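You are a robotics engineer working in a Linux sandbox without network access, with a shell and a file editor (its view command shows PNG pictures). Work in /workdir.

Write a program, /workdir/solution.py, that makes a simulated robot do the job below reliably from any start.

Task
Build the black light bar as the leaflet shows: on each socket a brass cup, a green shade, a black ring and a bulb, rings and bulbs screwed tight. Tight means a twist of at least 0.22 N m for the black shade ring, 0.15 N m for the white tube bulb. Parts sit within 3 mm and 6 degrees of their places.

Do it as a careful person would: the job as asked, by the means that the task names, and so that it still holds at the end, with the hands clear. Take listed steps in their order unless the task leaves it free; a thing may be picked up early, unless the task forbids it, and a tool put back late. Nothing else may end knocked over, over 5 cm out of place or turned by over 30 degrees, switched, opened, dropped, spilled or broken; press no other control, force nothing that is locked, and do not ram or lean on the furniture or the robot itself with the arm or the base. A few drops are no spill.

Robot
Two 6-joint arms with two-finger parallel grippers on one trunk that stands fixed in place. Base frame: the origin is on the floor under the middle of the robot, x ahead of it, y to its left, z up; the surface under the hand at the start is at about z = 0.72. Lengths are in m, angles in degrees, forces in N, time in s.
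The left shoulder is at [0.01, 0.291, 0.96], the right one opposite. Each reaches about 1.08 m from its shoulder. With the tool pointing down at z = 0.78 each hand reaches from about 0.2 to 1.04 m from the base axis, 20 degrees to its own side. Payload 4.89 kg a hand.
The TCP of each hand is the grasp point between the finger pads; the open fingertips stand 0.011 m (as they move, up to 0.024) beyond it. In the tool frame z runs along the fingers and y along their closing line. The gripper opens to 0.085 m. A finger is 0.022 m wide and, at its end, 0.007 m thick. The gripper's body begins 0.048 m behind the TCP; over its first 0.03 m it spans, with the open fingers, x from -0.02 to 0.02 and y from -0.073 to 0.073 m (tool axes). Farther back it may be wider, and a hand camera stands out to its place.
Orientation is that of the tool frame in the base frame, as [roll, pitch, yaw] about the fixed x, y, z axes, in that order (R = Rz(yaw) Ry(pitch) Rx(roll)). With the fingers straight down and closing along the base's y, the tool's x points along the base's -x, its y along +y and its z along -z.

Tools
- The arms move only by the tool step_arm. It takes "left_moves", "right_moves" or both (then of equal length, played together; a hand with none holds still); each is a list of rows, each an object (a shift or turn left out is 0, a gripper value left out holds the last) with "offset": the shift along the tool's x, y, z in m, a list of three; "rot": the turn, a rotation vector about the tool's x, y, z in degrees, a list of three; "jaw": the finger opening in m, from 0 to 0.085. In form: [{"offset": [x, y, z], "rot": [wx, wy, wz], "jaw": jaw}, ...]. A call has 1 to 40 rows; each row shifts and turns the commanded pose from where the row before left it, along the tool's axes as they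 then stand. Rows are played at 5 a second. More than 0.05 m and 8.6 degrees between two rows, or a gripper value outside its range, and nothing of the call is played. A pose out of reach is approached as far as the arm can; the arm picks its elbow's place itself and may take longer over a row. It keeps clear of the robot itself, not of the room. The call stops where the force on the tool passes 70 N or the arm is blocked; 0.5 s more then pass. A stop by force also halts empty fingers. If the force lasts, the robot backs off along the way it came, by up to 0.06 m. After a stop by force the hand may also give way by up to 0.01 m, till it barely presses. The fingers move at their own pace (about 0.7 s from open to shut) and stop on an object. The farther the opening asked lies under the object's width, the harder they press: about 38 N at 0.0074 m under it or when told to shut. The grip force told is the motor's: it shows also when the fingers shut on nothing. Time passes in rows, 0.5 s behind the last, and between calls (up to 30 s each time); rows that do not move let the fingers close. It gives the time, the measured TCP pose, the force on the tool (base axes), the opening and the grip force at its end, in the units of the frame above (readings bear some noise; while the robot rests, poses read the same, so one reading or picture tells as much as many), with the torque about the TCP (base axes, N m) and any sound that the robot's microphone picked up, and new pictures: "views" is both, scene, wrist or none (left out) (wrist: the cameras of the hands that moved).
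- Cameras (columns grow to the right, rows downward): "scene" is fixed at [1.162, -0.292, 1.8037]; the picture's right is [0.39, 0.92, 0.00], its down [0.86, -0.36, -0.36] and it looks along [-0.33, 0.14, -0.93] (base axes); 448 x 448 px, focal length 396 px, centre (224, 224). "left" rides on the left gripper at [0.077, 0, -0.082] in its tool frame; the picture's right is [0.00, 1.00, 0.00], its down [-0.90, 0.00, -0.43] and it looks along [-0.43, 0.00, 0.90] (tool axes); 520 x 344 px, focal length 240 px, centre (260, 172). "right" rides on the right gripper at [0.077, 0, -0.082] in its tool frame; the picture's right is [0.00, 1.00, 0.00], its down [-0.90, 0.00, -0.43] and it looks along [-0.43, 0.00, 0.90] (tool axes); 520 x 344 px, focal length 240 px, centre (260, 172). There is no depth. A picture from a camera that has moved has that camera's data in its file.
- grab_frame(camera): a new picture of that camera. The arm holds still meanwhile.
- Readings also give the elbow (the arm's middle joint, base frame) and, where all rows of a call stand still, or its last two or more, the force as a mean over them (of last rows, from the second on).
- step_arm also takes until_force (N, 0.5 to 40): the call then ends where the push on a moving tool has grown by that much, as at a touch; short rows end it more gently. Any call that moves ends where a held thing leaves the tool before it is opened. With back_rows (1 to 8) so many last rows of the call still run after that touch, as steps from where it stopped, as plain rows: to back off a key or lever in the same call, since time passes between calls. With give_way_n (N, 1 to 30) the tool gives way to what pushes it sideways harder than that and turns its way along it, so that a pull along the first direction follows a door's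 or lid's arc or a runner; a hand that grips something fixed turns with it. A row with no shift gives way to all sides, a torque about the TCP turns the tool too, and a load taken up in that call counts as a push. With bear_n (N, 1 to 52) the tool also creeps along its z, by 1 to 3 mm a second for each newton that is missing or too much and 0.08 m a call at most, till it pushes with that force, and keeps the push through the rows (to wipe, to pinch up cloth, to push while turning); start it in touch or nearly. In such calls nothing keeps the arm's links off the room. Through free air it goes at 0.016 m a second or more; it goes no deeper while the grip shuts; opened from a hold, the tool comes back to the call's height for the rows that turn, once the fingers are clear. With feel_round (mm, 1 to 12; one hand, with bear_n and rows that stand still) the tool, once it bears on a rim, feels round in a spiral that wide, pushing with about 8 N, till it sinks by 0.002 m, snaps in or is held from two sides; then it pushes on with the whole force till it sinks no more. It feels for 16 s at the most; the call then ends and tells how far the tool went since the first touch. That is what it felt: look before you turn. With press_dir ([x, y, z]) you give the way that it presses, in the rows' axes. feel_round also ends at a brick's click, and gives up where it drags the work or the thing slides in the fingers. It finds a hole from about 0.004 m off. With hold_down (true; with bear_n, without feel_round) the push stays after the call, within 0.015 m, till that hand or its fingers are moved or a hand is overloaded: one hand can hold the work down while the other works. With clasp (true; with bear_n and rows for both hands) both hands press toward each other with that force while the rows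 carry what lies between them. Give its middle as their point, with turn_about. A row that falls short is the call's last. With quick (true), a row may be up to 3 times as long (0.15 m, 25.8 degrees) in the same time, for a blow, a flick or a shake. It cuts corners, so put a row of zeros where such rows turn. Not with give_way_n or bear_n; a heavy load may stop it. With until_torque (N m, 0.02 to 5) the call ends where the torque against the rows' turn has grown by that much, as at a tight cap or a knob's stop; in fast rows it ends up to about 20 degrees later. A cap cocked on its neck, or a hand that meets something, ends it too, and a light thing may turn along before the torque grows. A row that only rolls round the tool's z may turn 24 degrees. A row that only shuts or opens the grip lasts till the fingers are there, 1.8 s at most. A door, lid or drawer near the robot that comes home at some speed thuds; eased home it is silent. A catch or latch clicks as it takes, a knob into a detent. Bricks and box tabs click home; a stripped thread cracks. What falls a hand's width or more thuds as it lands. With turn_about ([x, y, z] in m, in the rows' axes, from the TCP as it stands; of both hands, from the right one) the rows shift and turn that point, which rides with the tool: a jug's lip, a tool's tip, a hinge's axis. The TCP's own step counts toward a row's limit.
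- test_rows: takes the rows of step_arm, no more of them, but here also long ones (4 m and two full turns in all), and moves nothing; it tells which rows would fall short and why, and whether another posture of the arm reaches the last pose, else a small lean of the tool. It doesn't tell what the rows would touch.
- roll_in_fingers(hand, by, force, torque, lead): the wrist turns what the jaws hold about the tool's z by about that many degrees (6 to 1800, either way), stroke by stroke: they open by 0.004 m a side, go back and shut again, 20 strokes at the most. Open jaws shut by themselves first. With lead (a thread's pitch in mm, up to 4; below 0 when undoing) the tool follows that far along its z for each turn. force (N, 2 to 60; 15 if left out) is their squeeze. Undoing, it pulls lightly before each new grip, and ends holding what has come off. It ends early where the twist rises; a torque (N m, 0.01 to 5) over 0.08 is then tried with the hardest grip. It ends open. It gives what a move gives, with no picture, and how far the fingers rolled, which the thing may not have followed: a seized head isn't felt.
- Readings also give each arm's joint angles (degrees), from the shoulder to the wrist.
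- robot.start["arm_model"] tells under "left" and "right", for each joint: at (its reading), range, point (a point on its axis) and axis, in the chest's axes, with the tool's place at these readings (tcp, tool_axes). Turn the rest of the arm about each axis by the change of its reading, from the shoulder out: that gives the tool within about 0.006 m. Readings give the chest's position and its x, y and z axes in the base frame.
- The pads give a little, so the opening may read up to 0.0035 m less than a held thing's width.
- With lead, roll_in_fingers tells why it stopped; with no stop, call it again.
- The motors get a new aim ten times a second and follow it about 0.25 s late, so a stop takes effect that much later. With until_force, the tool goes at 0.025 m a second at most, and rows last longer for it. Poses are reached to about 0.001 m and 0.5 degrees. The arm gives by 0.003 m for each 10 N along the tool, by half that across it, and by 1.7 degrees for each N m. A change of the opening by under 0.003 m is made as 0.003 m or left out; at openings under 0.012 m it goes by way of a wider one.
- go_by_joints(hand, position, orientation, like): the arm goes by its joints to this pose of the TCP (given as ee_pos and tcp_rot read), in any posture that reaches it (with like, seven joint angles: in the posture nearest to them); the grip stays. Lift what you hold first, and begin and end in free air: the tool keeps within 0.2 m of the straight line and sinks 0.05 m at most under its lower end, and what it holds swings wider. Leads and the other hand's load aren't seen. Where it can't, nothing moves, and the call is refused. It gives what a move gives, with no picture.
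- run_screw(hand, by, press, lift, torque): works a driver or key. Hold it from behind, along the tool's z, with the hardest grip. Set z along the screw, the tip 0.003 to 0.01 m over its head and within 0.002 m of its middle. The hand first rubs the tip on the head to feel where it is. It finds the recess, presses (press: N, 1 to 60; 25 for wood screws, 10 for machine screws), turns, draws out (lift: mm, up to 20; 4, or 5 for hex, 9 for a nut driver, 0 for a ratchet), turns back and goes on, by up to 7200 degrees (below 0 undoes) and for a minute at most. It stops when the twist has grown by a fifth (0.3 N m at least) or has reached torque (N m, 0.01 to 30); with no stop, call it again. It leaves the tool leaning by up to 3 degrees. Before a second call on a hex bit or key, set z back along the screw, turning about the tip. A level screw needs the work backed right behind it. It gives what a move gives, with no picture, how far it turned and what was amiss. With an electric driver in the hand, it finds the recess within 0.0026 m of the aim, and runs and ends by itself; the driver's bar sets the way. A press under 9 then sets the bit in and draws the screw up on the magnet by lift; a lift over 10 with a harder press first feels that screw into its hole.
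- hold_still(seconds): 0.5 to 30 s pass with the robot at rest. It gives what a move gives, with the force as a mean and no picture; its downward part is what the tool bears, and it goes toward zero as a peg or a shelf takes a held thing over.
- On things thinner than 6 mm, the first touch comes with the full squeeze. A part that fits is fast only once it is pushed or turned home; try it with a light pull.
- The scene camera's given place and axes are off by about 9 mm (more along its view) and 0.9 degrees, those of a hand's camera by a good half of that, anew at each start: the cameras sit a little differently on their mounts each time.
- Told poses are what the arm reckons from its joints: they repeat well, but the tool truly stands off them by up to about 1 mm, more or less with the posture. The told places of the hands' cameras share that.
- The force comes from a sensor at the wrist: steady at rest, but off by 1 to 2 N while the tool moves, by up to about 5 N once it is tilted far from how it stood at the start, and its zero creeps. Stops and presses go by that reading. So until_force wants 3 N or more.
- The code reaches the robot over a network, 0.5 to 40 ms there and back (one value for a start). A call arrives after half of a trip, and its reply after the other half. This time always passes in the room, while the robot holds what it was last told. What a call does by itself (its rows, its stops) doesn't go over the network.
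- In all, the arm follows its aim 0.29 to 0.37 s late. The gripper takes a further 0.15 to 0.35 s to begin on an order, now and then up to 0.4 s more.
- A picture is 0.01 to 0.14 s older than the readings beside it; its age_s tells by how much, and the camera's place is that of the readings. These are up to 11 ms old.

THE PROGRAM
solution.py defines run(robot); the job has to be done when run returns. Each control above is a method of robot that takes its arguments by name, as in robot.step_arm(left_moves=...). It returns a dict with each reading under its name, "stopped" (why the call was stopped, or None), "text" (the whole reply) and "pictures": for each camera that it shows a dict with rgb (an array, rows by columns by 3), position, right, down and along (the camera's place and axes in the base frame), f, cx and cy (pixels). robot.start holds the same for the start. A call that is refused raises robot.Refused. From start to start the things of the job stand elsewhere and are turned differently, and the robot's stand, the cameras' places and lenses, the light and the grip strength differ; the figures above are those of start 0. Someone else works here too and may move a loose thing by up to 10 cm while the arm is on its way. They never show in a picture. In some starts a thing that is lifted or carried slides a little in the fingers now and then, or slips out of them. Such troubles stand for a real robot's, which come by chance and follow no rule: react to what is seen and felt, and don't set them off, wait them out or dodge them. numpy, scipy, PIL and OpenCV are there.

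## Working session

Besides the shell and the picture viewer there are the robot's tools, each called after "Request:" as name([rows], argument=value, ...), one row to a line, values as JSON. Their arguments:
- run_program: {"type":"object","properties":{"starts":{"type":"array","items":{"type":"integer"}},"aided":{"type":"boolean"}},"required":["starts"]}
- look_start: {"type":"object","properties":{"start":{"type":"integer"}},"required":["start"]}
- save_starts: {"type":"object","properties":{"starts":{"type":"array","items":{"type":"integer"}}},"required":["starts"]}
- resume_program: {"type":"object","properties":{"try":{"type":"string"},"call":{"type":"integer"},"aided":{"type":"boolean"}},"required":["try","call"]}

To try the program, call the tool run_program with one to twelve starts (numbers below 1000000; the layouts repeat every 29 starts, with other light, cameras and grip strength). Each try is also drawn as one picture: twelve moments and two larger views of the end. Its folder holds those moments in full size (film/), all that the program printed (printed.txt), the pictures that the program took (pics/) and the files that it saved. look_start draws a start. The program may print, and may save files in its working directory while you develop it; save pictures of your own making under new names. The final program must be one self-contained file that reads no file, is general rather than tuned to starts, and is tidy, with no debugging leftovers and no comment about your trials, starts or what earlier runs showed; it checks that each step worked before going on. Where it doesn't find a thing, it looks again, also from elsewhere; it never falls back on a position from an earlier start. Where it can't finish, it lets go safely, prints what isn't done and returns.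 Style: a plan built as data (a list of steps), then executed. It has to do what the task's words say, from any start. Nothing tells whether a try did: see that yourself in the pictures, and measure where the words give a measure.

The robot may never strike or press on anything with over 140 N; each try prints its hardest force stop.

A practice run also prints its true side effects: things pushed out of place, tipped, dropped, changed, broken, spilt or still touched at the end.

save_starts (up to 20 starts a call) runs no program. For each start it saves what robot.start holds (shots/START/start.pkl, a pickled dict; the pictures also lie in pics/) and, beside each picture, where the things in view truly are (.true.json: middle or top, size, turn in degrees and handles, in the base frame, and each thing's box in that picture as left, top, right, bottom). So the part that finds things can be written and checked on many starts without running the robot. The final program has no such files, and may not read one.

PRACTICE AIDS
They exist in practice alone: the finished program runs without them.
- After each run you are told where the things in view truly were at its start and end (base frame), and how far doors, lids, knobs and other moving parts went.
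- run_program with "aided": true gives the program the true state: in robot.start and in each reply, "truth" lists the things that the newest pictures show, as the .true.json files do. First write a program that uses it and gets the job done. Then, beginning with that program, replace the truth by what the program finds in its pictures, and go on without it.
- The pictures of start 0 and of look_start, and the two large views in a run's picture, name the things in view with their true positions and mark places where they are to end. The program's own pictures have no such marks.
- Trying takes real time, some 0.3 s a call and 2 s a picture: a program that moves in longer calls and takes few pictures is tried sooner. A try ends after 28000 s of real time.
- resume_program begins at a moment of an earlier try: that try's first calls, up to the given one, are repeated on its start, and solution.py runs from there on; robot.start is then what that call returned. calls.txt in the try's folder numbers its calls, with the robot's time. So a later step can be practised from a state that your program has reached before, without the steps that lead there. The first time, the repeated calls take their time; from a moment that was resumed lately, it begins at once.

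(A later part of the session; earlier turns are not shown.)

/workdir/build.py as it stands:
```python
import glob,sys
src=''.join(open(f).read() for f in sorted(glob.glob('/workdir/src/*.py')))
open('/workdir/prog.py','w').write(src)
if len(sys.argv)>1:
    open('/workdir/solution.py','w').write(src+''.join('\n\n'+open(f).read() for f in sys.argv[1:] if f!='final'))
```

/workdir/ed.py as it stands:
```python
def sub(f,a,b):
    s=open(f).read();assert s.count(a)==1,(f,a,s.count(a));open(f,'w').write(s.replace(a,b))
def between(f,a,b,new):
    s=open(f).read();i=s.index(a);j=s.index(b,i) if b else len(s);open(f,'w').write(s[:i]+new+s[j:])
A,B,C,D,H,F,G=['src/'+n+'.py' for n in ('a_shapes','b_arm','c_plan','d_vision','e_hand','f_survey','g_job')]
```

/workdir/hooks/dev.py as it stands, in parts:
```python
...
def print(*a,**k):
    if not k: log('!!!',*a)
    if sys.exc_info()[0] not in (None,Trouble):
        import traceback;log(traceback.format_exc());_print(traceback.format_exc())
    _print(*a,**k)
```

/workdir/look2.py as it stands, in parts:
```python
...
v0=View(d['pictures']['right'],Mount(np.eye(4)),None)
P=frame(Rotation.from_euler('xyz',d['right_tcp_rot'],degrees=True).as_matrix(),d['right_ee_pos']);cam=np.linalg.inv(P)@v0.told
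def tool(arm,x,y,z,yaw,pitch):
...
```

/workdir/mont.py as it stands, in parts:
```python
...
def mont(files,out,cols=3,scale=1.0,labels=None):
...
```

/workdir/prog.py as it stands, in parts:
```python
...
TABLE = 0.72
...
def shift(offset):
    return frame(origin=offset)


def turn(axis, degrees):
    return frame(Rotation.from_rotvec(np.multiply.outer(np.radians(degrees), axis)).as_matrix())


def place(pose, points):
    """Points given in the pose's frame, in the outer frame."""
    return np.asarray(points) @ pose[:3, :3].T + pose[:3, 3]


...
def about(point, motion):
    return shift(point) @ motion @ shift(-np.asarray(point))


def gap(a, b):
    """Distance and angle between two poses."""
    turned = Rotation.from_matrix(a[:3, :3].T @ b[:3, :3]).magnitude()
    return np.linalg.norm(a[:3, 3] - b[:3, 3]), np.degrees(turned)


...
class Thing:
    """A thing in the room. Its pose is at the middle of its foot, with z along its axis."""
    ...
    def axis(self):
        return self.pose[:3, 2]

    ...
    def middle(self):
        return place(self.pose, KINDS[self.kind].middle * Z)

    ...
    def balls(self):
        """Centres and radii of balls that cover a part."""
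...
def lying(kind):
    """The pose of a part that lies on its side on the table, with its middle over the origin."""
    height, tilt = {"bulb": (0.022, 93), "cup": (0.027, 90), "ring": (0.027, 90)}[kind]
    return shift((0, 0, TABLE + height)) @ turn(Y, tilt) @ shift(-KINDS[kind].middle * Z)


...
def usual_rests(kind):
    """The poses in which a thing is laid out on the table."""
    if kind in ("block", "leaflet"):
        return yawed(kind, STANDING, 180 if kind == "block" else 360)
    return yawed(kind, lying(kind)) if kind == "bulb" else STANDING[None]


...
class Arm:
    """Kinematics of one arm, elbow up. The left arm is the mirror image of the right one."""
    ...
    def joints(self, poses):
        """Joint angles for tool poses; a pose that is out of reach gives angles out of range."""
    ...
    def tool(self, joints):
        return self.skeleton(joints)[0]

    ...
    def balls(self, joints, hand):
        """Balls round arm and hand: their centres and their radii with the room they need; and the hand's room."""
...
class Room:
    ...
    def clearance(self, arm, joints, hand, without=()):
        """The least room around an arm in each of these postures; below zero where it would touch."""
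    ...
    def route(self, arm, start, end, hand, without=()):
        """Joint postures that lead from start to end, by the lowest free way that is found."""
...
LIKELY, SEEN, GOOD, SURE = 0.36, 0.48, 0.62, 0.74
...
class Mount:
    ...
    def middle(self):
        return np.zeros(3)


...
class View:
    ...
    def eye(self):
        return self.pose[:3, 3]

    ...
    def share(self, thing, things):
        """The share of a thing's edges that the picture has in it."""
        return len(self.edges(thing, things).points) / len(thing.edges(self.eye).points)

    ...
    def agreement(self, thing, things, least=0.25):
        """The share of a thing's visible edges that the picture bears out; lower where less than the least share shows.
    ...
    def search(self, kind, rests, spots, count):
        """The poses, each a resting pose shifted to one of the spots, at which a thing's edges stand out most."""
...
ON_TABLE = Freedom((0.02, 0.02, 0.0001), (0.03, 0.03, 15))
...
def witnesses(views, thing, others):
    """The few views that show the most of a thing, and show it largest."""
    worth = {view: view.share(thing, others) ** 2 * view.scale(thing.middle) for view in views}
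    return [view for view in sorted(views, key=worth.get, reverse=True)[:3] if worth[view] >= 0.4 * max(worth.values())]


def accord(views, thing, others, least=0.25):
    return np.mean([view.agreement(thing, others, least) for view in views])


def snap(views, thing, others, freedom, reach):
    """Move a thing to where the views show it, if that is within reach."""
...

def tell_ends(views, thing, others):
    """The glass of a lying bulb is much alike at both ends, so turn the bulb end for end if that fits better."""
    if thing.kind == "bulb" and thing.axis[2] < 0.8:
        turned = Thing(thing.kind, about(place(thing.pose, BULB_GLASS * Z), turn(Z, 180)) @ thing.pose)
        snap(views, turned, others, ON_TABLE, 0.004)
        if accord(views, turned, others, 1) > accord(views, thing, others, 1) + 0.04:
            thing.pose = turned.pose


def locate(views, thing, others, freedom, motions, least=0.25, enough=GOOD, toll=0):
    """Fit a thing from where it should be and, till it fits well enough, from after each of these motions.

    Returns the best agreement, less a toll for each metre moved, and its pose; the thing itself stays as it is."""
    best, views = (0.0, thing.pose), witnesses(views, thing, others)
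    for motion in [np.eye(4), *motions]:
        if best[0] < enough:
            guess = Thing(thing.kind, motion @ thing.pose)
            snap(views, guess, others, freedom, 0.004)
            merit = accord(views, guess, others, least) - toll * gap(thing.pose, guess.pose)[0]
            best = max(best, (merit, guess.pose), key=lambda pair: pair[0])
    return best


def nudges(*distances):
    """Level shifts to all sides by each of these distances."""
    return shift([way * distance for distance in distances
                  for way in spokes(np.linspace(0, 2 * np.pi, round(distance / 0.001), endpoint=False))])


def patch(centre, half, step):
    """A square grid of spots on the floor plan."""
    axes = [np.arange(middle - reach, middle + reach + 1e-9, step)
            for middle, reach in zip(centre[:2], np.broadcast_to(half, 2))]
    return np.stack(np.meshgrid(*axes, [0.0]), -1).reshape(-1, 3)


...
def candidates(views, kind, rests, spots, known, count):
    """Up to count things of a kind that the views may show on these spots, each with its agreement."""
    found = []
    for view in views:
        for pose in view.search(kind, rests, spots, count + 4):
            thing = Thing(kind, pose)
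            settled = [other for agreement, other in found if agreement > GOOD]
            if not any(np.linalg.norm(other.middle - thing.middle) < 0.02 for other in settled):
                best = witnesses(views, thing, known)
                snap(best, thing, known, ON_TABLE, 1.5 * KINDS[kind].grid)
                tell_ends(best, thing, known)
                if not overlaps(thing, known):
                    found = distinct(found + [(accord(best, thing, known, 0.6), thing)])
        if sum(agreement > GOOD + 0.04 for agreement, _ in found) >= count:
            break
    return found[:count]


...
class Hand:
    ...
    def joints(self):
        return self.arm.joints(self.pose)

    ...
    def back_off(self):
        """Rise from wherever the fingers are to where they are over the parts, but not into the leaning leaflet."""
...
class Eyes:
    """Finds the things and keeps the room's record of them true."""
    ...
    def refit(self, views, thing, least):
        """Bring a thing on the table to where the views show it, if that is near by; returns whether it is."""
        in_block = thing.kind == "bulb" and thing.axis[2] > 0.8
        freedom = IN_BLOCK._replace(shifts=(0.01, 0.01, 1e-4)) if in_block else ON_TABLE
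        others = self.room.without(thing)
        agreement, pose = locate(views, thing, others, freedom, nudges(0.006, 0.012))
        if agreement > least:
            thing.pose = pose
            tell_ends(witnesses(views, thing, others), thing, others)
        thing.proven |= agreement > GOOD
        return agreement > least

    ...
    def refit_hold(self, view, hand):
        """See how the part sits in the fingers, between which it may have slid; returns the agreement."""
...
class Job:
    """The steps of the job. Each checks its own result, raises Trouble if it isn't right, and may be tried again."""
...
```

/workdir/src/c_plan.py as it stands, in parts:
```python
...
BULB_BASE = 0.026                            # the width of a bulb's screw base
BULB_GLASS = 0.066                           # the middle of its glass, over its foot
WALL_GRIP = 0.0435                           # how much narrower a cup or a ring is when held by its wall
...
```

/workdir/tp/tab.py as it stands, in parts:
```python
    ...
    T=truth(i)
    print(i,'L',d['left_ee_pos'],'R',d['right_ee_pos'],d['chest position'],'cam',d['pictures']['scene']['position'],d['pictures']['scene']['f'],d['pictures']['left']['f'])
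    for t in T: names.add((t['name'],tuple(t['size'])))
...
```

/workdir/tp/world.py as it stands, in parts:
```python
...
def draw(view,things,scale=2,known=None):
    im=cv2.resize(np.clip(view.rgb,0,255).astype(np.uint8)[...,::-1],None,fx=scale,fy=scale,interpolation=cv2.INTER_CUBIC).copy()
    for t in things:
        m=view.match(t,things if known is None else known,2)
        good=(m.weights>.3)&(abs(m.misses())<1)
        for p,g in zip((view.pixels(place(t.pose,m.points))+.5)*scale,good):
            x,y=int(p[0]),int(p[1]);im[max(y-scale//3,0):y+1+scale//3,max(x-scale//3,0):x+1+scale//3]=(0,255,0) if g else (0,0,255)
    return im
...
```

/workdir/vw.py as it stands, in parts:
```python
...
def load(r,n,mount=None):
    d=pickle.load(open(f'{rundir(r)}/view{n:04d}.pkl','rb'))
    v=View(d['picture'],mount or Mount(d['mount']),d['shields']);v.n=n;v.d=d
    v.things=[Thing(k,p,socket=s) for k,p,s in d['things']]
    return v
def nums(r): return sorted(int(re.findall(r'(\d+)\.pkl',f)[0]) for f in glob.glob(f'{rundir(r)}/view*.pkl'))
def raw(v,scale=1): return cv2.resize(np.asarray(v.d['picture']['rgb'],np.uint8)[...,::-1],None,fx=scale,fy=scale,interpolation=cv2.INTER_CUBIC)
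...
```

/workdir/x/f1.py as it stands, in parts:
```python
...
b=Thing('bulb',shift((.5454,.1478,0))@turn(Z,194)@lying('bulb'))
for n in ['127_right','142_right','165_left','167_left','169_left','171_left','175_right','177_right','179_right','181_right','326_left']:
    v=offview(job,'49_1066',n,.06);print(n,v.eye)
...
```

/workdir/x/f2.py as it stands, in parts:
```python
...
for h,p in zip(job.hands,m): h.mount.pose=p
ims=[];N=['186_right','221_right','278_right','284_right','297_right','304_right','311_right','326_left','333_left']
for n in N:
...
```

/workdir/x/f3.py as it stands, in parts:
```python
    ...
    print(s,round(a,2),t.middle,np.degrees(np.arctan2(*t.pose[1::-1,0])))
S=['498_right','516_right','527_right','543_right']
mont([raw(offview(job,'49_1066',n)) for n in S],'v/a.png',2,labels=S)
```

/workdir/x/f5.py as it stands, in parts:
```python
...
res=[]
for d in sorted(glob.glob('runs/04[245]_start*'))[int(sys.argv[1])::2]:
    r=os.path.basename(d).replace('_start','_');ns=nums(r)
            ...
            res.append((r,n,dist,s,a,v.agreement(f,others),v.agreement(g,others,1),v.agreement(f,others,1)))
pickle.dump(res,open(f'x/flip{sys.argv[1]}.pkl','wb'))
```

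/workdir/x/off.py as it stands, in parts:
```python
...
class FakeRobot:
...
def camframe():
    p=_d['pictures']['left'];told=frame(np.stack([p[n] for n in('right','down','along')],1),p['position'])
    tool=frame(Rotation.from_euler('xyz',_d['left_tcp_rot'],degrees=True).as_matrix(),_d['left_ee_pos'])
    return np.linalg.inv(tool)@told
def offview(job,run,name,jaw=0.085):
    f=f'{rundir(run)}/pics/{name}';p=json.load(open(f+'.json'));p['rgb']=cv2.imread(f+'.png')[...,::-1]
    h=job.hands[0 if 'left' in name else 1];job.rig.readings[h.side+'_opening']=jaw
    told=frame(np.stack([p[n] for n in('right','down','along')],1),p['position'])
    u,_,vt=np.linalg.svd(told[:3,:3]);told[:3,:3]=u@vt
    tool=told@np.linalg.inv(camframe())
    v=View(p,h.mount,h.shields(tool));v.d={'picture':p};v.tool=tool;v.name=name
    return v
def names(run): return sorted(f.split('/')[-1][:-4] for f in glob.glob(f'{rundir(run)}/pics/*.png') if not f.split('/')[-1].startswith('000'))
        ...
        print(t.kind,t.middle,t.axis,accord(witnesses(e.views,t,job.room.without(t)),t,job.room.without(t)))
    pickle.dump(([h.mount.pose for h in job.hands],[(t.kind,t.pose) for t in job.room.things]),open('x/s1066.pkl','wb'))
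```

```bash
cd /workdir; grep -v "step_arm\|roll_in" runs/050_start1066/log.txt | cut -c1-250 | sed -n 1,90p
```

```text
[0 0s/0] raise the arms
[4 10s/4] look the table over
[22 56s/20] find the bar and the parts
[22 56s/66]    mount [-3.0632  0.3881  5.3276] [-0.5892  0.0835 -0.3816]
[22 56s/66]    mount [ 4.7752 -1.4135 -3.5493] [-0.2713  0.3198  0.0083]
[22 56s/66]    bar [ 0.8999 -0.211   0.757 ] 6
[22 56s/66] calibrate the cameras
[50 176s/121]    mount [-2.6812  1.7153  4.337 ] [-0.5125  0.1023 -0.3685]
[50 176s/121]    mount [ 4.4668  3.7002 -3.8064] [0.1272 0.3761 0.0708]
[50 176s/121]    bar [ 0.8999 -0.2108  0.7569] 19
[50 176s/121] make sure of every part
[50 176s/122]     bar 0.83 [ 0.9002 -0.2108  0.7569] -89.98
[50 176s/127]    stock bar(0.900,-0.211)0.83 leaflet(0.522,-0.216)0.83 block(0.829,0.090)0.77 shade(0.707,-0.203)0.78 shade(0.707,-0.025)0.70 shade(0.745,-0.364)0.70 bulb(0.686,0.188)0.81 bulb(0.999,-0.199)0.80 bulb(0.877,0.216)0.70 cup(1.008,-0.388)
[50 176s/127]    table [-0.5   0.18] [-0.8   0.48] [(0.8, 0.1), (0.97, 0.3), (-1.23, 2.0)] phantoms []
[50 176s/127] put on the first cup
[50 176s/129]   move cup [ 0.633  -0.4965  0.733 ] right cost 0.4 pitch 7 open 0.070 socket 2
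[53 203s/136]     refit 1 cup True 0.85 [ 0.6338 -0.4959  0.733 ] [ 0.8 -0.9 -0. ] tilt 0/0
[53 203s/136]     refit 1 ring True 0.88 [ 0.7518 -0.5372  0.728 ] [ 0.8 -0.2  0. ] tilt 0/0
[56 211s/140]   WATCH white tube bulb [0.877, 0.215, 0.742] 120.0 93 [('right', array([ 0.6347, -0.4961,  0.7473]), array([-21.,  36., 105., 134.,  91.,  -8.]))]
[56 211s/140]   WATCH white tube bulb [0.687, 0.188, 0.742] -113.0 93 [('right', array([ 0.6347, -0.4961,  0.7473]), array([-21.,  36., 105., 134.,  91.,  -8.]))]
[56 211s/140]   WATCH white tube bulb [0.999, -0.197, 0.742] 28.0 93 [('right', array([ 0.6347, -0.4961,  0.7473]), array([-21.,  36., 105., 134.,  91.,  -8.]))]
[56 211s/140]   WATCH leaflet [0.524, -0.215, 0.853] 91.0 0 [('right', array([ 0.6347, -0.4961,  0.7473]), array([-21.,  36., 105., 134.,  91.,  -8.]))]
[56 211s/140]   WATCH leaflet [0.541, 0.73, 0.853] 90.0 0 [('right', array([ 0.6347, -0.4961,  0.7473]), array([-21.,  36., 105., 134.,  91.,  -8.]))]
[56 211s/140]     grip 0.0536
[58 218s/145] !!! Trouble with 'put on the first cup': the cup slipped out of the right hand.
[79 274s/168]     bar 0.82 [ 0.8999 -0.2107  0.7569] -89.94
[79 274s/176]    stock bar(0.900,-0.211)0.82 leaflet(0.522,-0.215)0.83 block(0.830,0.089)0.75 shade(0.707,-0.203)0.80 shade(0.706,-0.025)0.66 shade(0.745,-0.364)0.69 bulb(0.686,0.188)0.84 bulb(0.999,-0.198)0.77 bulb(0.877,0.216)0.73 cup(1.008,-0.389)
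[79 274s/176]    table [-0.5   0.18] [-0.8   0.48] [(0.8, 0.1), (0.97, 0.3), (-1.23, 2.0)] phantoms []
[79 274s/177]   move cup [ 0.8028 -0.4363  0.733 ] right cost 0.2 pitch 0 open 0.070 socket 1
[82 292s/183]     refit 1 shade True 0.94 [ 0.7454 -0.3642  0.742 ] [ 0.4 -0.2  0. ] tilt 0/0
[82 292s/183]     refit 1 ring True 0.89 [ 0.7513 -0.5376  0.728 ] [ 0.3 -0.6  0. ] tilt 0/0
[82 292s/183]     refit 1 ring True 0.83 [ 0.8644 -0.4868  0.728 ] [ 0.4 -0.8  0. ] tilt 0/0
[82 292s/183]     refit 1 cup True 0.85 [ 0.8028 -0.436   0.733 ] [ 0.8 -1.  -0. ] tilt 0/0
[85 300s/187]     grip 0.0528
[88 310s/194]     hold cup 0.91 slide [-0.0945  0.1291 -0.2037] 0.6deg err [ 0.2 -0.4  0. ] tilt 0/0
[88 310s/194]     bar 0.89 [ 0.9006 -0.2106  0.757 ] -89.99
[91 318s/199]     insert True [-0.6414 -0.4503  0.3757] [-0.4 -0.3  1.4]
[94 325s/203]     seating cup 1 0.81 0.0265 [ 0.5 -0.6  1.5] tilt 6/0
[94 325s/203] put on the second cup
[94 325s/203]   move cup [ 0.9804 -0.4953  0.733 ] right cost 0.7 pitch 14 open 0.070 socket 2
[97 333s/207]     refit 1 cup True 0.94 [ 1.0074 -0.388   0.733 ] [ 0.4 -0.   0. ] tilt 0/0
[97 333s/207]     refit 1 cup True 0.88 [ 0.9797 -0.495   0.733 ] [ 0.7 -1.   0. ] tilt 0/0
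[100 341s/210]     grip 0.0524
[103 349s/216]     hold cup 0.88 slide [-0.0144 -0.1971  0.1328] 0.1deg err [ 0.5 -0.5 -0.4] tilt 1/1
[103 349s/216]     bar 0.92 [ 0.9006 -0.2108  0.757 ] -90.22
[106 358s/222]     insert True [ 0.0623 -0.5329  0.0116] [ 0.7 -0.2 -0.1]
[109 365s/225]     seating cup 2 0.88 0.0265 [-0.5  0.   1.5] tilt 1/0
[109 365s/225] put on the third cup
[109 365s/225]   move cup [ 1.0074 -0.388   0.733 ] right cost 1.5 pitch 21 open 0.070 socket 0
[112 371s/228]     refit 1 cup True 0.92 [ 1.0073 -0.3885  0.733 ] [ 0.3 -0.5  0. ] tilt 0/0
[115 380s/232]     grip 0.054
[118 390s/238]     hold cup 0.89 slide [-1.092  -0.171   0.6145] 0.0deg err [ 0.9 -0.7 -0.4] tilt 0/0
[118 390s/238]     bar 0.91 [ 0.9    -0.2108  0.757 ] -90.21
[121 398s/244]     insert True [ 0.6598  0.0613 -0.0395] [ 0.4  0.4 -1.2]
[124 405s/248]     seating cup 0 0.82 0.0258 [ 0.6 -0.7  0.8] tilt 3/0
[124 405s/248] move the parts that the shades would shut in
[124 405s/262]   early bulb [ 0.9991 -0.1983  0.742 ] right cost 6.1 [0.5565 0.1547 0.7583]
[127 429s/270]     refit 1 bulb True 0.90 [ 0.9991 -0.1974  0.742 ] [ 0.1 -0.4  0. ] tilt 93/93
[130 437s/273]     grip 0.0444
[131 441s/276]   WATCH white tube bulb [0.977, -0.211, 0.823] 29.0 92 [('right', array([ 0.9811, -0.2262,  0.8384]), array([   3.,   63.,   44.,  128.,   89., -119.]))]
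[132 442s/277]   WATCH white tube bulb [0.977, -0.21, 0.848] 29.0 92 [('right', array([ 0.9814, -0.226 ,  0.8635]), array([   3.,   62.,   43.,  125.,   89., -119.]))]
[133 450s/281]   WATCH white tube bulb [0.57, 0.162, 0.83] -69.0 88 [('right', array([0.5578, 0.1571, 0.8447]), array([ 38.,  49.,  63., 103.,  87.,  20.]))]
[134 453s/283]   WATCH white tube bulb [0.568, 0.159, 0.763] -68.0 87 [('right', array([0.5559, 0.1545, 0.7781]), array([ 38.,  53.,  66., 110.,  87.,  20.]))]
[135 455s/285]   WATCH white tube bulb [0.569, 0.16, 0.742] -69.0 88 [('right', array([0.5563, 0.1549, 0.7573]), array([ 38.,  54.,  67., 113.,  87.,  20.]))]
[136 458s/286]   WATCH white tube bulb [0.565, 0.165, 0.742] -77.0 93 [('right', array([0.5565, 0.155 , 0.7574]), array([ 38.,  54.,  67., 112.,  87.,  20.]))]
[137 462s/292] put on the first shade
[137 462s/294]   move shade [ 0.7069 -0.2032  0.742 ] right cost 0.0 pitch 0 open 0.021 socket 2
[140 476s/299]     refit 1 shade True 0.74 [ 0.7084 -0.2032  0.742 ] [ 0.4 -1.2 -0. ] tilt 0/0
[140 476s/299]     refit 1 shade True 0.72 [ 0.7457 -0.3645  0.742 ] [ 0.7 -0.5  0. ] tilt 0/0
[143 485s/304]     grip 0.0052
[146 495s/313]     hold shade 0.77 slide [-1.0557  0.6279  1.0638] 0.5deg err [ 1.3 -0.8 -0.2] tilt 1/0
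[146 495s/314]     bar 0.87 [ 0.9004 -0.2105  0.757 ] -90.05
[149 503s/319]     insert True [-0.1361  0.4387 -1.3921] [-1.1 -0.2  0.2]
[152 509s/322]     seating shade 2 0.79 0.0513 [ 0.5 -0.9  0.3] tilt 0/0
[152 509s/322] put on the second shade
[152 509s/323]   move shade [ 0.7065 -0.025   0.742 ] right cost 0.0 pitch 0 open 0.021 socket 1
[155 518s/327]     refit 1 shade True 0.83 [ 0.7078 -0.0238  0.7421] [ 0.8 -0.8  0.1] tilt 0/0
[155 518s/327]     refit 1 block True 0.87 [0.8309 0.0896 0.732 ] [ 0.9 -0.4 -0. ] tilt 0/0
[158 526s/331]     grip 0.0048
[161 536s/339]     hold shade 0.67 slide [ 1.3093  1.1327 -0.5974] 0.2deg err [ 0.5 -0.7  1.3] tilt 0/0
[161 536s/339]     bar 0.85 [ 0.9002 -0.2107  0.7571] -90.04
[164 544s/344]     insert True [0.0416 0.177  0.3298] [ 0.1 -0.9 -0.1]
[167 550s/347]     seating shade 1 0.79 0.0527 [ 0.1 -0.7  1.7] tilt 0/0
[167 550s/347] put on the third shade
[167 550s/347]   move shade [ 0.7457 -0.3645  0.742 ] right cost 0.0 pitch 0 open 0.021 socket 0
[170 558s/351]     refit 1 shade True 0.88 [ 0.7456 -0.3639  0.742 ] [0.6 0.1 0. ] tilt 0/0
[173 566s/354]     grip 0.0052
[177 577s/363]     hold shade 0.68 slide [ 0.2079 -1.0244  0.3983] 0.8deg err [ 0.  -0.1 -0.4] tilt 1/0
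[177 577s/363]     bar 0.84 [ 0.9002 -0.2108  0.7571] -90.04
[180 585s/367]     insert True [ 0.6711 -0.396  -0.8071] [-0.1 -0.6 -0.4]
```

```bash
cd /workdir; cat > x/f6.py <<'EOF'
from off import *
job=Job(FakeRobot());m,T=pickle.load(open('x/s1066.pkl','rb'))
for h,p in zip(job.hands,m): h.mount.pose=p
S=['010_left','167_left','023_right','177_right','159_right','203_right']
V=[offview(job,'49_1066',n) for n in S]
for v in V[4:]: print(v.name,v.tool[:3,3],[(round(a,2),t.middle) for a,t in candidates([v],'shade',usual_rests('shade'),patch(v.eye,.3,.007),[],2)])
mont([raw(v) for v in V],'v/a.png',2,1.5,labels=S)
EOF
OMP_NUM_THREADS=1 python3 x/f6.py; sed -n 100,135p runs/049_start1066/calls.txt | tr '\n' ';'
```

```text
159_right [ 0.7261 -0.0824  0.8591] [(np.float64(0.86), array([ 0.6308, -0.0214,  0.742 ])), (np.float64(0.7), array([ 0.7081, -0.2031,  0.742 ]))]
203_right [ 0.6541 -0.0793  0.8558] [(np.float64(0.77), array([ 0.6306, -0.0219,  0.742 ])), (np.float64(0.25), array([ 0.8723, -0.1117,  0.742 ]))]
100 341.9 s step_arm;101 345.8 s step_arm;102 348.0 s step_arm;103 351.9 s step_arm;104 353.4 s step_arm;105 361.0 s step_arm;106 364.2 s step_arm;107 366.2 s step_arm;108 368.2 s step_arm;109 371.7 s step_arm;110 380.2 s step_arm;111 386.9 s step_arm;112 388.0 s step_arm;113 390.3 s step_arm;114 394.2 s step_arm;115 396.2 s step_arm;116 400.1 s step_arm;117 404.6 s step_arm;118 405.7 s step_arm;119 408.8 s step_arm;120 410.7 s step_arm;121 413.8 s step_arm;122 415.9 s step_arm;123 418.5 s step_arm;124 419.6 s step_arm;125 422.3 s step_arm;126 426.0 s step_arm;127 427.1 s step_arm;128 429.7 s step_arm;129 433.2 s step_arm;130 438.8 s step_arm;131 442.1 s step_arm;132 443.1 s step_arm;133 446.4 s step_arm;134 447.4 s step_arm;135 450.7 s step_arm;
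```

View /workdir/v/a.png

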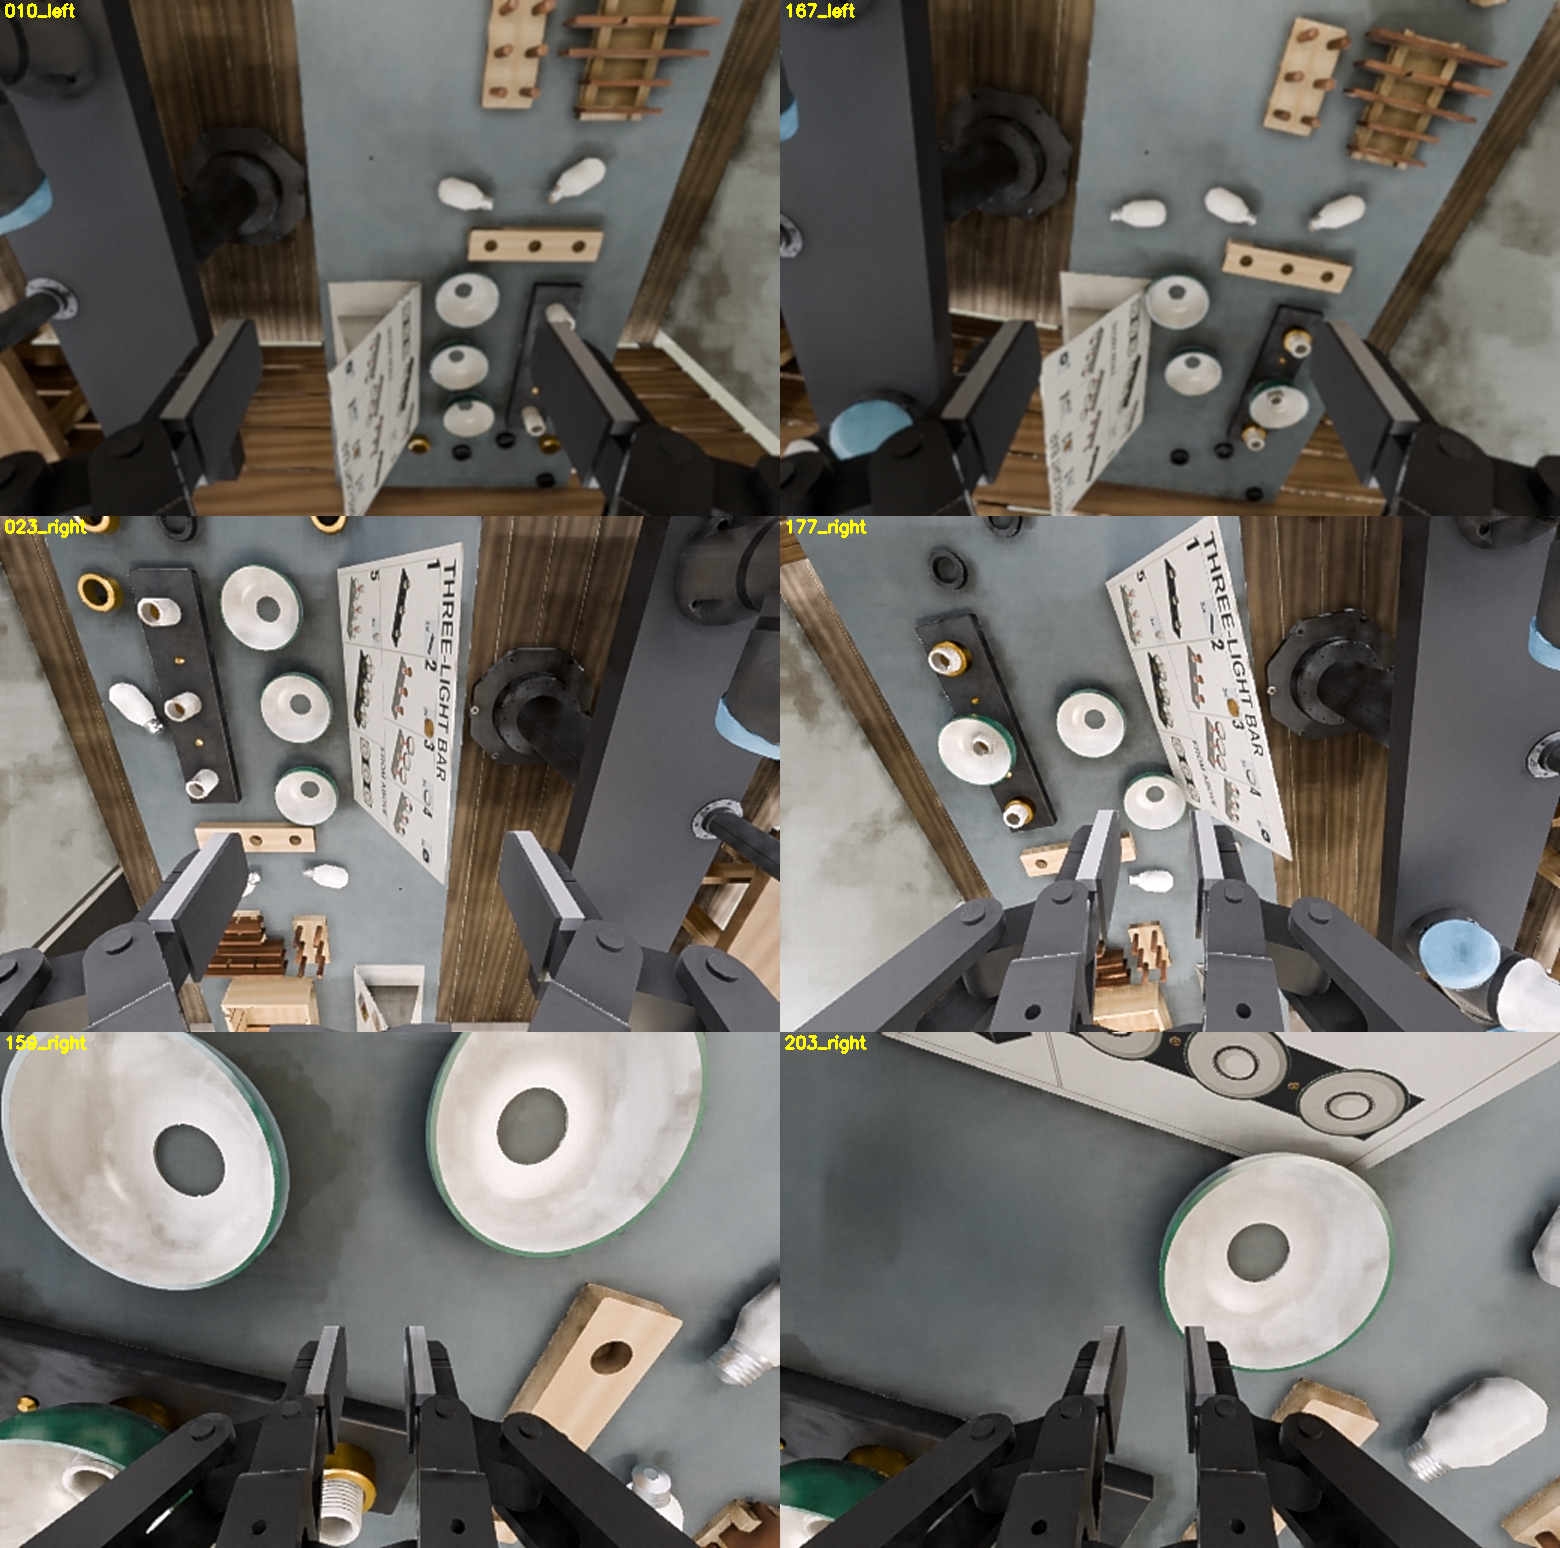

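```bash
cd /workdir; cat > x/f7.py <<'EOF'
from off import *
import time
job=Job(FakeRobot());m,T=pickle.load(open('x/s1066.pkl','rb'))
for h,p in zip(job.hands,m): h.mount.pose=p
L=Thing('leaflet',shift((.5025,-.2226,TABLE))@turn(Z,96.38))
job.room.things=[Thing(k,p) for k,p in T if k in('bar','block')]+[L];job.room.doubt=0
def wrong(): return Thing('bulb',shift((.5454,.1478,0))@turn(Z,194)@lying('bulb'))
N=names('49_1066');i=N.index('165_left');tour=[offview(job,'49_1066',n) for n in N[i:i+8]];close=offview(job,'49_1066','326_left',.06)
for name,V in(('tour',tour),('close',[close])):
    b=wrong();job.room.things.append(b);print(name,'refit',job.eyes.refit(V,b,SEEN),b.middle,b.axis);job.room.things.remove(b)
    t=time.time();print(name,'candidates',[(round(a,2),t.middle,t.axis.round(2)) for a,t in candidates(V,'bulb',usual_rests('bulb'),patch((.7,.1),.25,.007),job.room.things,3)],time.time()-t)
h=job.hands[0];b=wrong();v=offview(job,'49_1066','333_left',.045)
h.hold=np.linalg.inv(b.pose)@shift(-.085*Z)@close.tool;h.held=b;b.pose=v.tool@np.linalg.inv(h.hold);job.room.things.append(b)
job.rig.readings['left_ee_pos']=v.tool[:3,3];job.rig.readings['left_tcp_rot']=Rotation.from_matrix(v.tool[:3,:3]).as_euler('xyz',degrees=True)
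print('hold',b.axis,job.eyes.refit_hold(v,h))
h=job.hands[1];job.room.things.remove(b)
for n in('527_right','159_right','297_right'):
    v=offview(job,'49_1066',n,.06)
    job.rig.readings['right_ee_pos']=v.tool[:3,3];job.rig.readings['right_tcp_rot']=Rotation.from_matrix(v.tool[:3,:3]).as_euler('xyz',degrees=True)
    got=[v.tool];h.line=lambda g,s:got.append(g);h.back_off();print(n,v.tool[:3,3],'->',got[-1][:3,3],job.room.clearance(h.arm,h.arm.joints(got[-1][None]),h.balls()))
    print(len(job.room.route(h.arm,h.arm.joints(got[-1]),Arm.PARKED,h.balls())))
EOF
OMP_NUM_THREADS=1 python3 x/f7.py; sed -n 1,40p tsv.py
```

```text
tour refit True [0.5202 0.1428 0.742 ] [ 0.9785  0.1997 -0.0523]
tour candidates [(np.float64(0.82), array([0.686 , 0.1875, 0.742 ]), array([-0.95,  0.31, -0.05])), (np.float64(0.78), array([0.8776, 0.2158, 0.742 ]), array([ 0.8 ,  0.6 , -0.05])), (np.float64(0.66), array([0.5202, 0.1428, 0.742 ]), array([ 0.98,  0.2 , -0.05]))] 2.6784415245056152
close refit True [0.5182 0.1409 0.742 ] [ 0.967   0.2495 -0.0523]
close candidates [(np.float64(0.72), array([0.8779, 0.2163, 0.742 ]), array([ 0.82,  0.57, -0.05])), (np.float64(0.43), array([0.5283, 0.1435, 0.742 ]), array([ 0.97,  0.25, -0.05]))] 1.829986572265625
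hold [0.0017 0.0082 1.    ] 0.6847429187316055
527_right [ 0.4841 -0.4095  0.8342] -> [ 0.4826 -0.4094  0.839 ] [-0.005]
4
159_right [ 0.7261 -0.0824  0.8591] -> [ 0.7263 -0.0828  0.9191] [0.03]
2
297_right [0.6662 0.1945 0.8366] -> [0.6662 0.1945 0.9166] [0.03]
2
# offline test of the survey on run 036 lookout data
import sys,time
from vw import *
class FH: pass
def setup(s,pick=(1,2,5,0)):
    r='36_'+s;L=int(s)%29;tr=full_room(L);ns=nums(r)
    room=Room(tr.arms);hands=[]
    for a in tr.arms: h=FH();h.mount=Mount(np.eye(4));h.arm=a;h.side=a.side;hands.append(h)
    e=Eyes(None,room,hands);e.views=[load(r,ns[6*k+i],hands[k].mount) for k in (0,1) for i in pick]
    T={}
    for n in ns:
        for t in load(r,n).d['truth']: T[(t['name'],tuple(t['centre']))]=t
    things=[x for x in (true_thing(t) for t in T.values()) if x]
    return e,things,tr
def err(t,things):
    c=[x for x in things if x.kind==t.kind]
    return min([np.linalg.norm(x.middle-t.middle)*1000 for x in c],default=-1)
if __name__=='__main__':
  for s in sys.argv[1:]:
    e,things,tr=setup(s);t0=time.time();e.survey();t1=time.time()
    room=e.room;print(s,'layout',int(s)%29,'sightings',len(e.sightings),'bar',(room.bar.middle-tr.bar.middle)*1000,'table',np.round(e.table.sides,2),np.round(e.table.ends,2),[(round(float(b.pose[1,3]),2),float(b.half[2])) for b in room.bounds],f'{t1-t0:.0f}s')
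    e.complete(e.views,SEEN+0.1);t2=time.time()
    print('   ',' '.join(f'{t.kind}:{accord(witnesses(e.views,t,room.without(t)),t,room.without(t),.6):.2f}/{err(t,things):.0f}' for t in room.things if t.kind!='bar'),'MISSING',e.missing(),f'{t2-t1:.0f}s')
    e.map_table();print('    table',np.round(e.table.sides,2),np.round(e.table.ends,2),[(round(float(b.pose[1,3]),2),float(b.half[2])) for b in room.bounds],flush=True)
```

```bash
cd /workdir; python3 - <<'EOF'
from ed import *
sub(C,"BULB_GLASS = 0.066 ","BULB_GLASS = 0.064 ")
sub(D,"snap(views, turned, others, ON_TABLE, 0.004)","snap(views, turned, others, ON_TABLE, 0.006)")
EOF
python3 build.py; OMP_NUM_THREADS=1 python3 x/f7.py | head -4
cat > x/f8.py <<'EOF'
# every recorded lying bulb, flipped or not, through Eyes.refit in close views and in tours
from off import *
import os
res=[]
for d in sorted(glob.glob('runs/04[245]_start*'))[int(sys.argv[1])::2]:
    r=os.path.basename(d).replace('_start','_');ns=nums(r)
    if not ns: continue
    job=Job(FakeRobot());last=load(r,ns[-1]);mounts={}
    V=[load(r,n) for n in ns]
    first=[v for v in V if v.n>55][0]
    sets=[[v] for v in V if v.n>55 and v.eye[2]<1.1]
    side=lambda v:min(v.d['hands'],key=lambda h:np.linalg.norm(h[1][:3,3]-v.eye))[0]
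    mo={side(v):v.mount for v in V if v.n>55}
    tour=[v for v in V[:8] if side(v) in mo]
    for v in tour: v.mount=mo[side(v)]
    for S in sets+[tour]:
        v=S[0] if len(S)==1 else first
        held=[h[3] for h in v.d['hands'] if h[4] is not None and h[3] is not None]
        for i,b in enumerate(v.things):
            if b.kind!='bulb' or abs(b.axis[2])>.2 or b.middle[2]>TABLE+.03 or i in held: continue
            others=[t for t in v.things if t is not b]
            if len(S)==1 and (v.share(b,others)<.5 or np.linalg.norm(v.eye-b.middle)>.25): continue
            a,p=locate(S,b,others,ON_TABLE,nudges(.006))
            if a<.55: continue
            out=[]
            for pose in(p,about(place(p,.064*Z),turn(Z,180))@p):
                g=Thing('bulb',pose);job.room.things=others+[g];ok=job.eyes.refit(S,g,SEEN if len(S)==1 else LIKELY)
                out.append((bool(ok),bool(g.axis@p[:3,2]>0),round(gap(g.pose,p)[0]*1000,1)))
            res.append((r,v.n,len(S),*out))
pickle.dump(res,open(f'x/flip{sys.argv[1]}.pkl','wb'))
EOF
for i in 0 1; do OMP_NUM_THREADS=1 python3 x/f8.py $i & done; wait; python3 - <<'EOF'
import pickle,numpy as np
from collections import Counter
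R=pickle.load(open('/workdir/x/flip0.pkl','rb'))+pickle.load(open('/workdir/x/flip1.pkl','rb'))
for name,sel in(('close',[r for r in R if r[2]==1]),('tour',[r for r in R if r[2]>1])):
    print(name,len(sel),'right start',Counter(r[3][:2] for r in sel),'wrong start',Counter(r[4][:2] for r in sel))
    e=[r[4][2] for r in sel if r[4][:2]==(True,True)];print('  err after flip',np.percentile(e,[50,90,100]))
    for r in sel:
        if r[3][:2]!=(True,True) or r[4][:2]==(True,False): print('  ',r)
EOF
```

```text
tour refit True [0.5202 0.1428 0.742 ] [ 0.9784  0.1999 -0.0523]
tour candidates [(np.float64(0.82), array([0.686 , 0.1875, 0.742 ]), array([-0.95,  0.31, -0.05])), (np.float64(0.78), array([0.8776, 0.2158, 0.742 ]), array([ 0.8 ,  0.6 , -0.05])), (np.float64(0.66), array([0.5202, 0.1428, 0.742 ]), array([ 0.98,  0.2 , -0.05]))] 2.3635849952697754
close refit True [0.5203 0.1414 0.7421] [ 0.9673  0.2481 -0.0523]
close candidates [(np.float64(0.72), array([0.8779, 0.2163, 0.742 ]), array([ 0.82,  0.57, -0.05])), (np.float64(0.48), array([0.5473, 0.1483, 0.742 ]), array([-0.97, -0.24, -0.05]))] 1.829308271408081
close 179 right start Counter({(True, True): 179}) wrong start Counter({(False, False): 126, (True, True): 53})
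  err after flip [0.  0.1 3.4]
tour 98 right start Counter({(True, True): 98}) wrong start Counter({(True, True): 98})
  err after flip [0.  0.8 6.6]
```

```bash
cd /workdir; cat > x/f9.py <<'EOF'
from off import *
job=Job(FakeRobot());m,T=pickle.load(open('x/s1066.pkl','rb'))
for h,p in zip(job.hands,m): h.mount.pose=p
L=Thing('leaflet',shift((.5025,-.2226,TABLE))@turn(Z,96.38))
K=[Thing(k,p) for k,p in T if k in('bar','block')]+[L]
v=offview(job,'49_1066','326_left',.06);ims=[]
for pose in v.search('bulb',usual_rests('bulb'),patch((.7,.1),.25,.007),3):
    t=Thing('bulb',pose);print('seed',t.middle,t.axis);snap([v],t,K,ON_TABLE,.0105);print(t.middle,t.axis,v.agreement(t,K,1))
    f=Thing('bulb',about(place(t.pose,.064*Z),turn(Z,180))@t.pose);print('  f',f.middle);snap([v],f,K,ON_TABLE,.006);print('  ',f.middle,f.axis,v.agreement(f,K,1))
    ims+=[draw(v,[t],2),draw(v,[f],2)]
mont([i[:400,300:750] for i in ims[:2]],'v/a.png',2,1.5)
EOF
OMP_NUM_THREADS=1 python3 x/f9.py
```

```text
seed [0.527 0.144 0.742] [ 0.9498  0.3086 -0.0523]
[0.5283 0.1435 0.742 ] [ 0.9673  0.2482 -0.0523] 0.4256928839753344
  f [0.5525 0.1497 0.742 ]
   [0.5473 0.1483 0.742 ] [-0.9684 -0.2437 -0.0523] 0.4698993347336159
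seed [0.884 0.214 0.742] [ 0.8079  0.587  -0.0523]
[0.8779 0.2163 0.742 ] [ 0.8231  0.5655 -0.0524] 0.5951009803779995
  f [0.8985 0.2304 0.742 ]
   [0.8954 0.2311 0.742 ] [-0.7533 -0.6556 -0.0524] 0.4858076307778084
seed [0.912 0.228 0.742] [ 0.8079  0.587  -0.0523]
[0.9156 0.227  0.742 ] [ 0.8299  0.5555 -0.0523] 0.3857170550406231
  f [0.9364 0.2409 0.742 ]
   [0.9201 0.2332 0.742 ] [-0.8936 -0.4457 -0.0523] 0.2908429075985634
```

View /workdir/v/a.png

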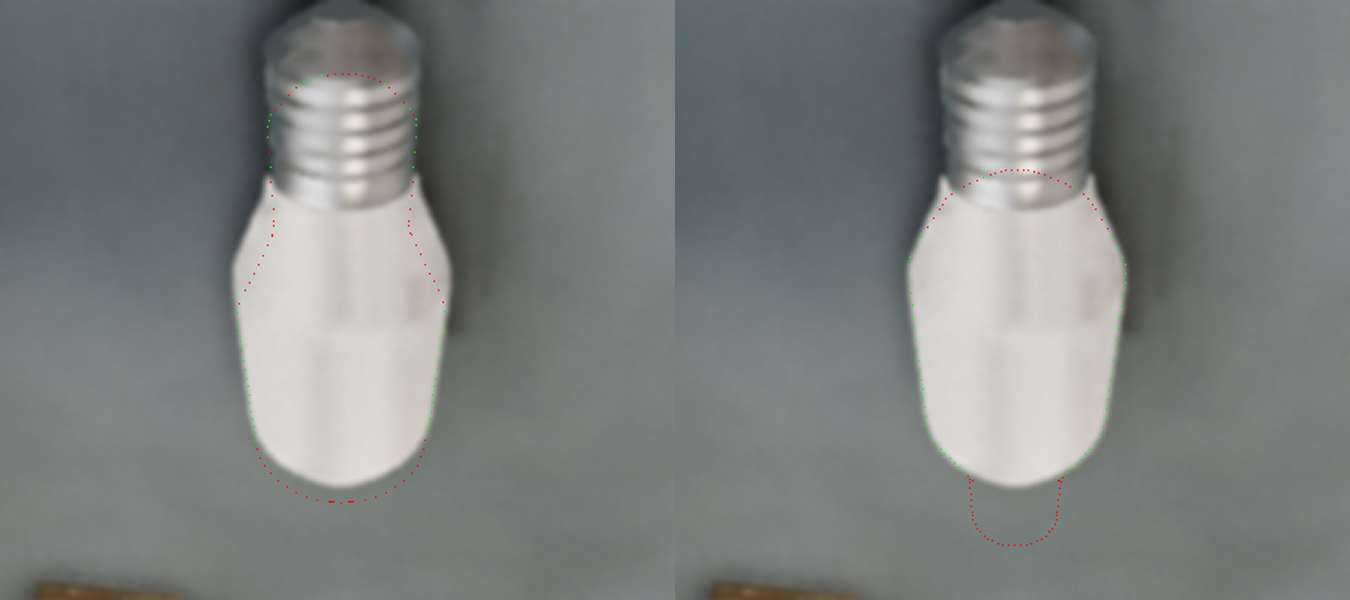

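```bash
cd /workdir; python3 - <<'EOF'
from ed import *
between(D,'def tell_ends(','def locate(views','')
sub(D,'''def nudges(*distances):''','''def tell_ends(views, thing, others):
    """The glass of a lying bulb is much alike at both ends, so fit the bulb both ways round and keep the better."""
    if thing.kind == "bulb" and thing.axis[2] < 0.8:
        half_turn = about(place(thing.pose, BULB_GLASS * Z), turn(Z, 180))
        slides = shift(np.outer((-0.006, 0.006), thing.axis * (1, 1, 0)))     # a fit may catch on the thread's ridges
        same, turned = (locate(views, Thing(thing.kind, pose), others, ON_TABLE, slides, least=1)
                        for pose in (thing.pose, half_turn @ thing.pose))
        thing.pose = turned[1] if turned[0] > same[0] + 0.04 else same[1]


def nudges(*distances):''')
sub(D,'''                tell_ends(best, thing, known)
''','''                if accord(best, thing, known) > LIKELY:
                    tell_ends(best, thing, known)
''')
sub(F,'''            thing.pose = pose
            tell_ends(witnesses(views, thing, others), thing, others)
''','''            thing.pose = pose
        if agreement > max(least, LIKELY):
            tell_ends(views, thing, others)
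''')
EOF
python3 build.py; OMP_NUM_THREADS=1 python3 x/f7.py | head -4
for i in 0 1; do OMP_NUM_THREADS=1 python3 x/f8.py $i & done; wait; cat > x/f8s.py <<'EOF'
import pickle,numpy as np
from collections import Counter
R=pickle.load(open('/workdir/x/flip0.pkl','rb'))+pickle.load(open('/workdir/x/flip1.pkl','rb'))
for name,sel in(('close',[r for r in R if r[2]==1]),('tour',[r for r in R if r[2]>1])):
    print(name,len(sel),'right start',Counter(r[3][:2] for r in sel),'wrong start',Counter(r[4][:2] for r in sel))
    e=[r[4][2] for r in sel if r[4][:2]==(True,True)];print('  err after flip',np.percentile(e,[50,90,100]),'unflipped',np.percentile([r[3][2] for r in sel],[50,90,100]))
    for r in sel:
        if r[3][:2]!=(True,True) or r[4][:2]==(True,False) or r[3][2]>1.5: print('  ',r)
EOF
python3 x/f8s.py
```

```text
tour refit True [0.5202 0.1428 0.742 ] [ 0.9784  0.1998 -0.0523]
tour candidates [(np.float64(0.82), array([0.686 , 0.1875, 0.742 ]), array([-0.95,  0.31, -0.05])), (np.float64(0.78), array([0.8776, 0.2158, 0.742 ]), array([ 0.8 ,  0.6 , -0.05])), (np.float64(0.66), array([0.5202, 0.1428, 0.742 ]), array([ 0.98,  0.2 , -0.05]))] 3.843456506729126
close refit True [0.5203 0.1414 0.7421] [ 0.9673  0.248  -0.0523]
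close candidates [(np.float64(0.78), array([0.5204, 0.1414, 0.7421]), array([ 0.97,  0.25, -0.05])), (np.float64(0.72), array([0.8779, 0.2162, 0.742 ]), array([ 0.82,  0.57, -0.05]))] 3.8862202167510986
close 179 right start Counter({(True, True): 179}) wrong start Counter({(False, False): 126, (True, True): 53})
  err after flip [0.  0.1 3.4] unflipped [0.  0.1 3.4]
   ('042_1025', 193, 1, (True, True, np.float64(3.2)), (True, True, np.float64(3.2)))
   ('045_1043', 68, 1, (True, True, np.float64(3.4)), (True, True, np.float64(3.4)))
   ('044_1030', 258, 1, (True, True, np.float64(1.6)), (False, False, np.float64(127.8)))
tour 98 right start Counter({(True, True): 98}) wrong start Counter({(True, True): 98})
  err after flip [0.  0.1 6.6] unflipped [0.  0.1 0.3]
```

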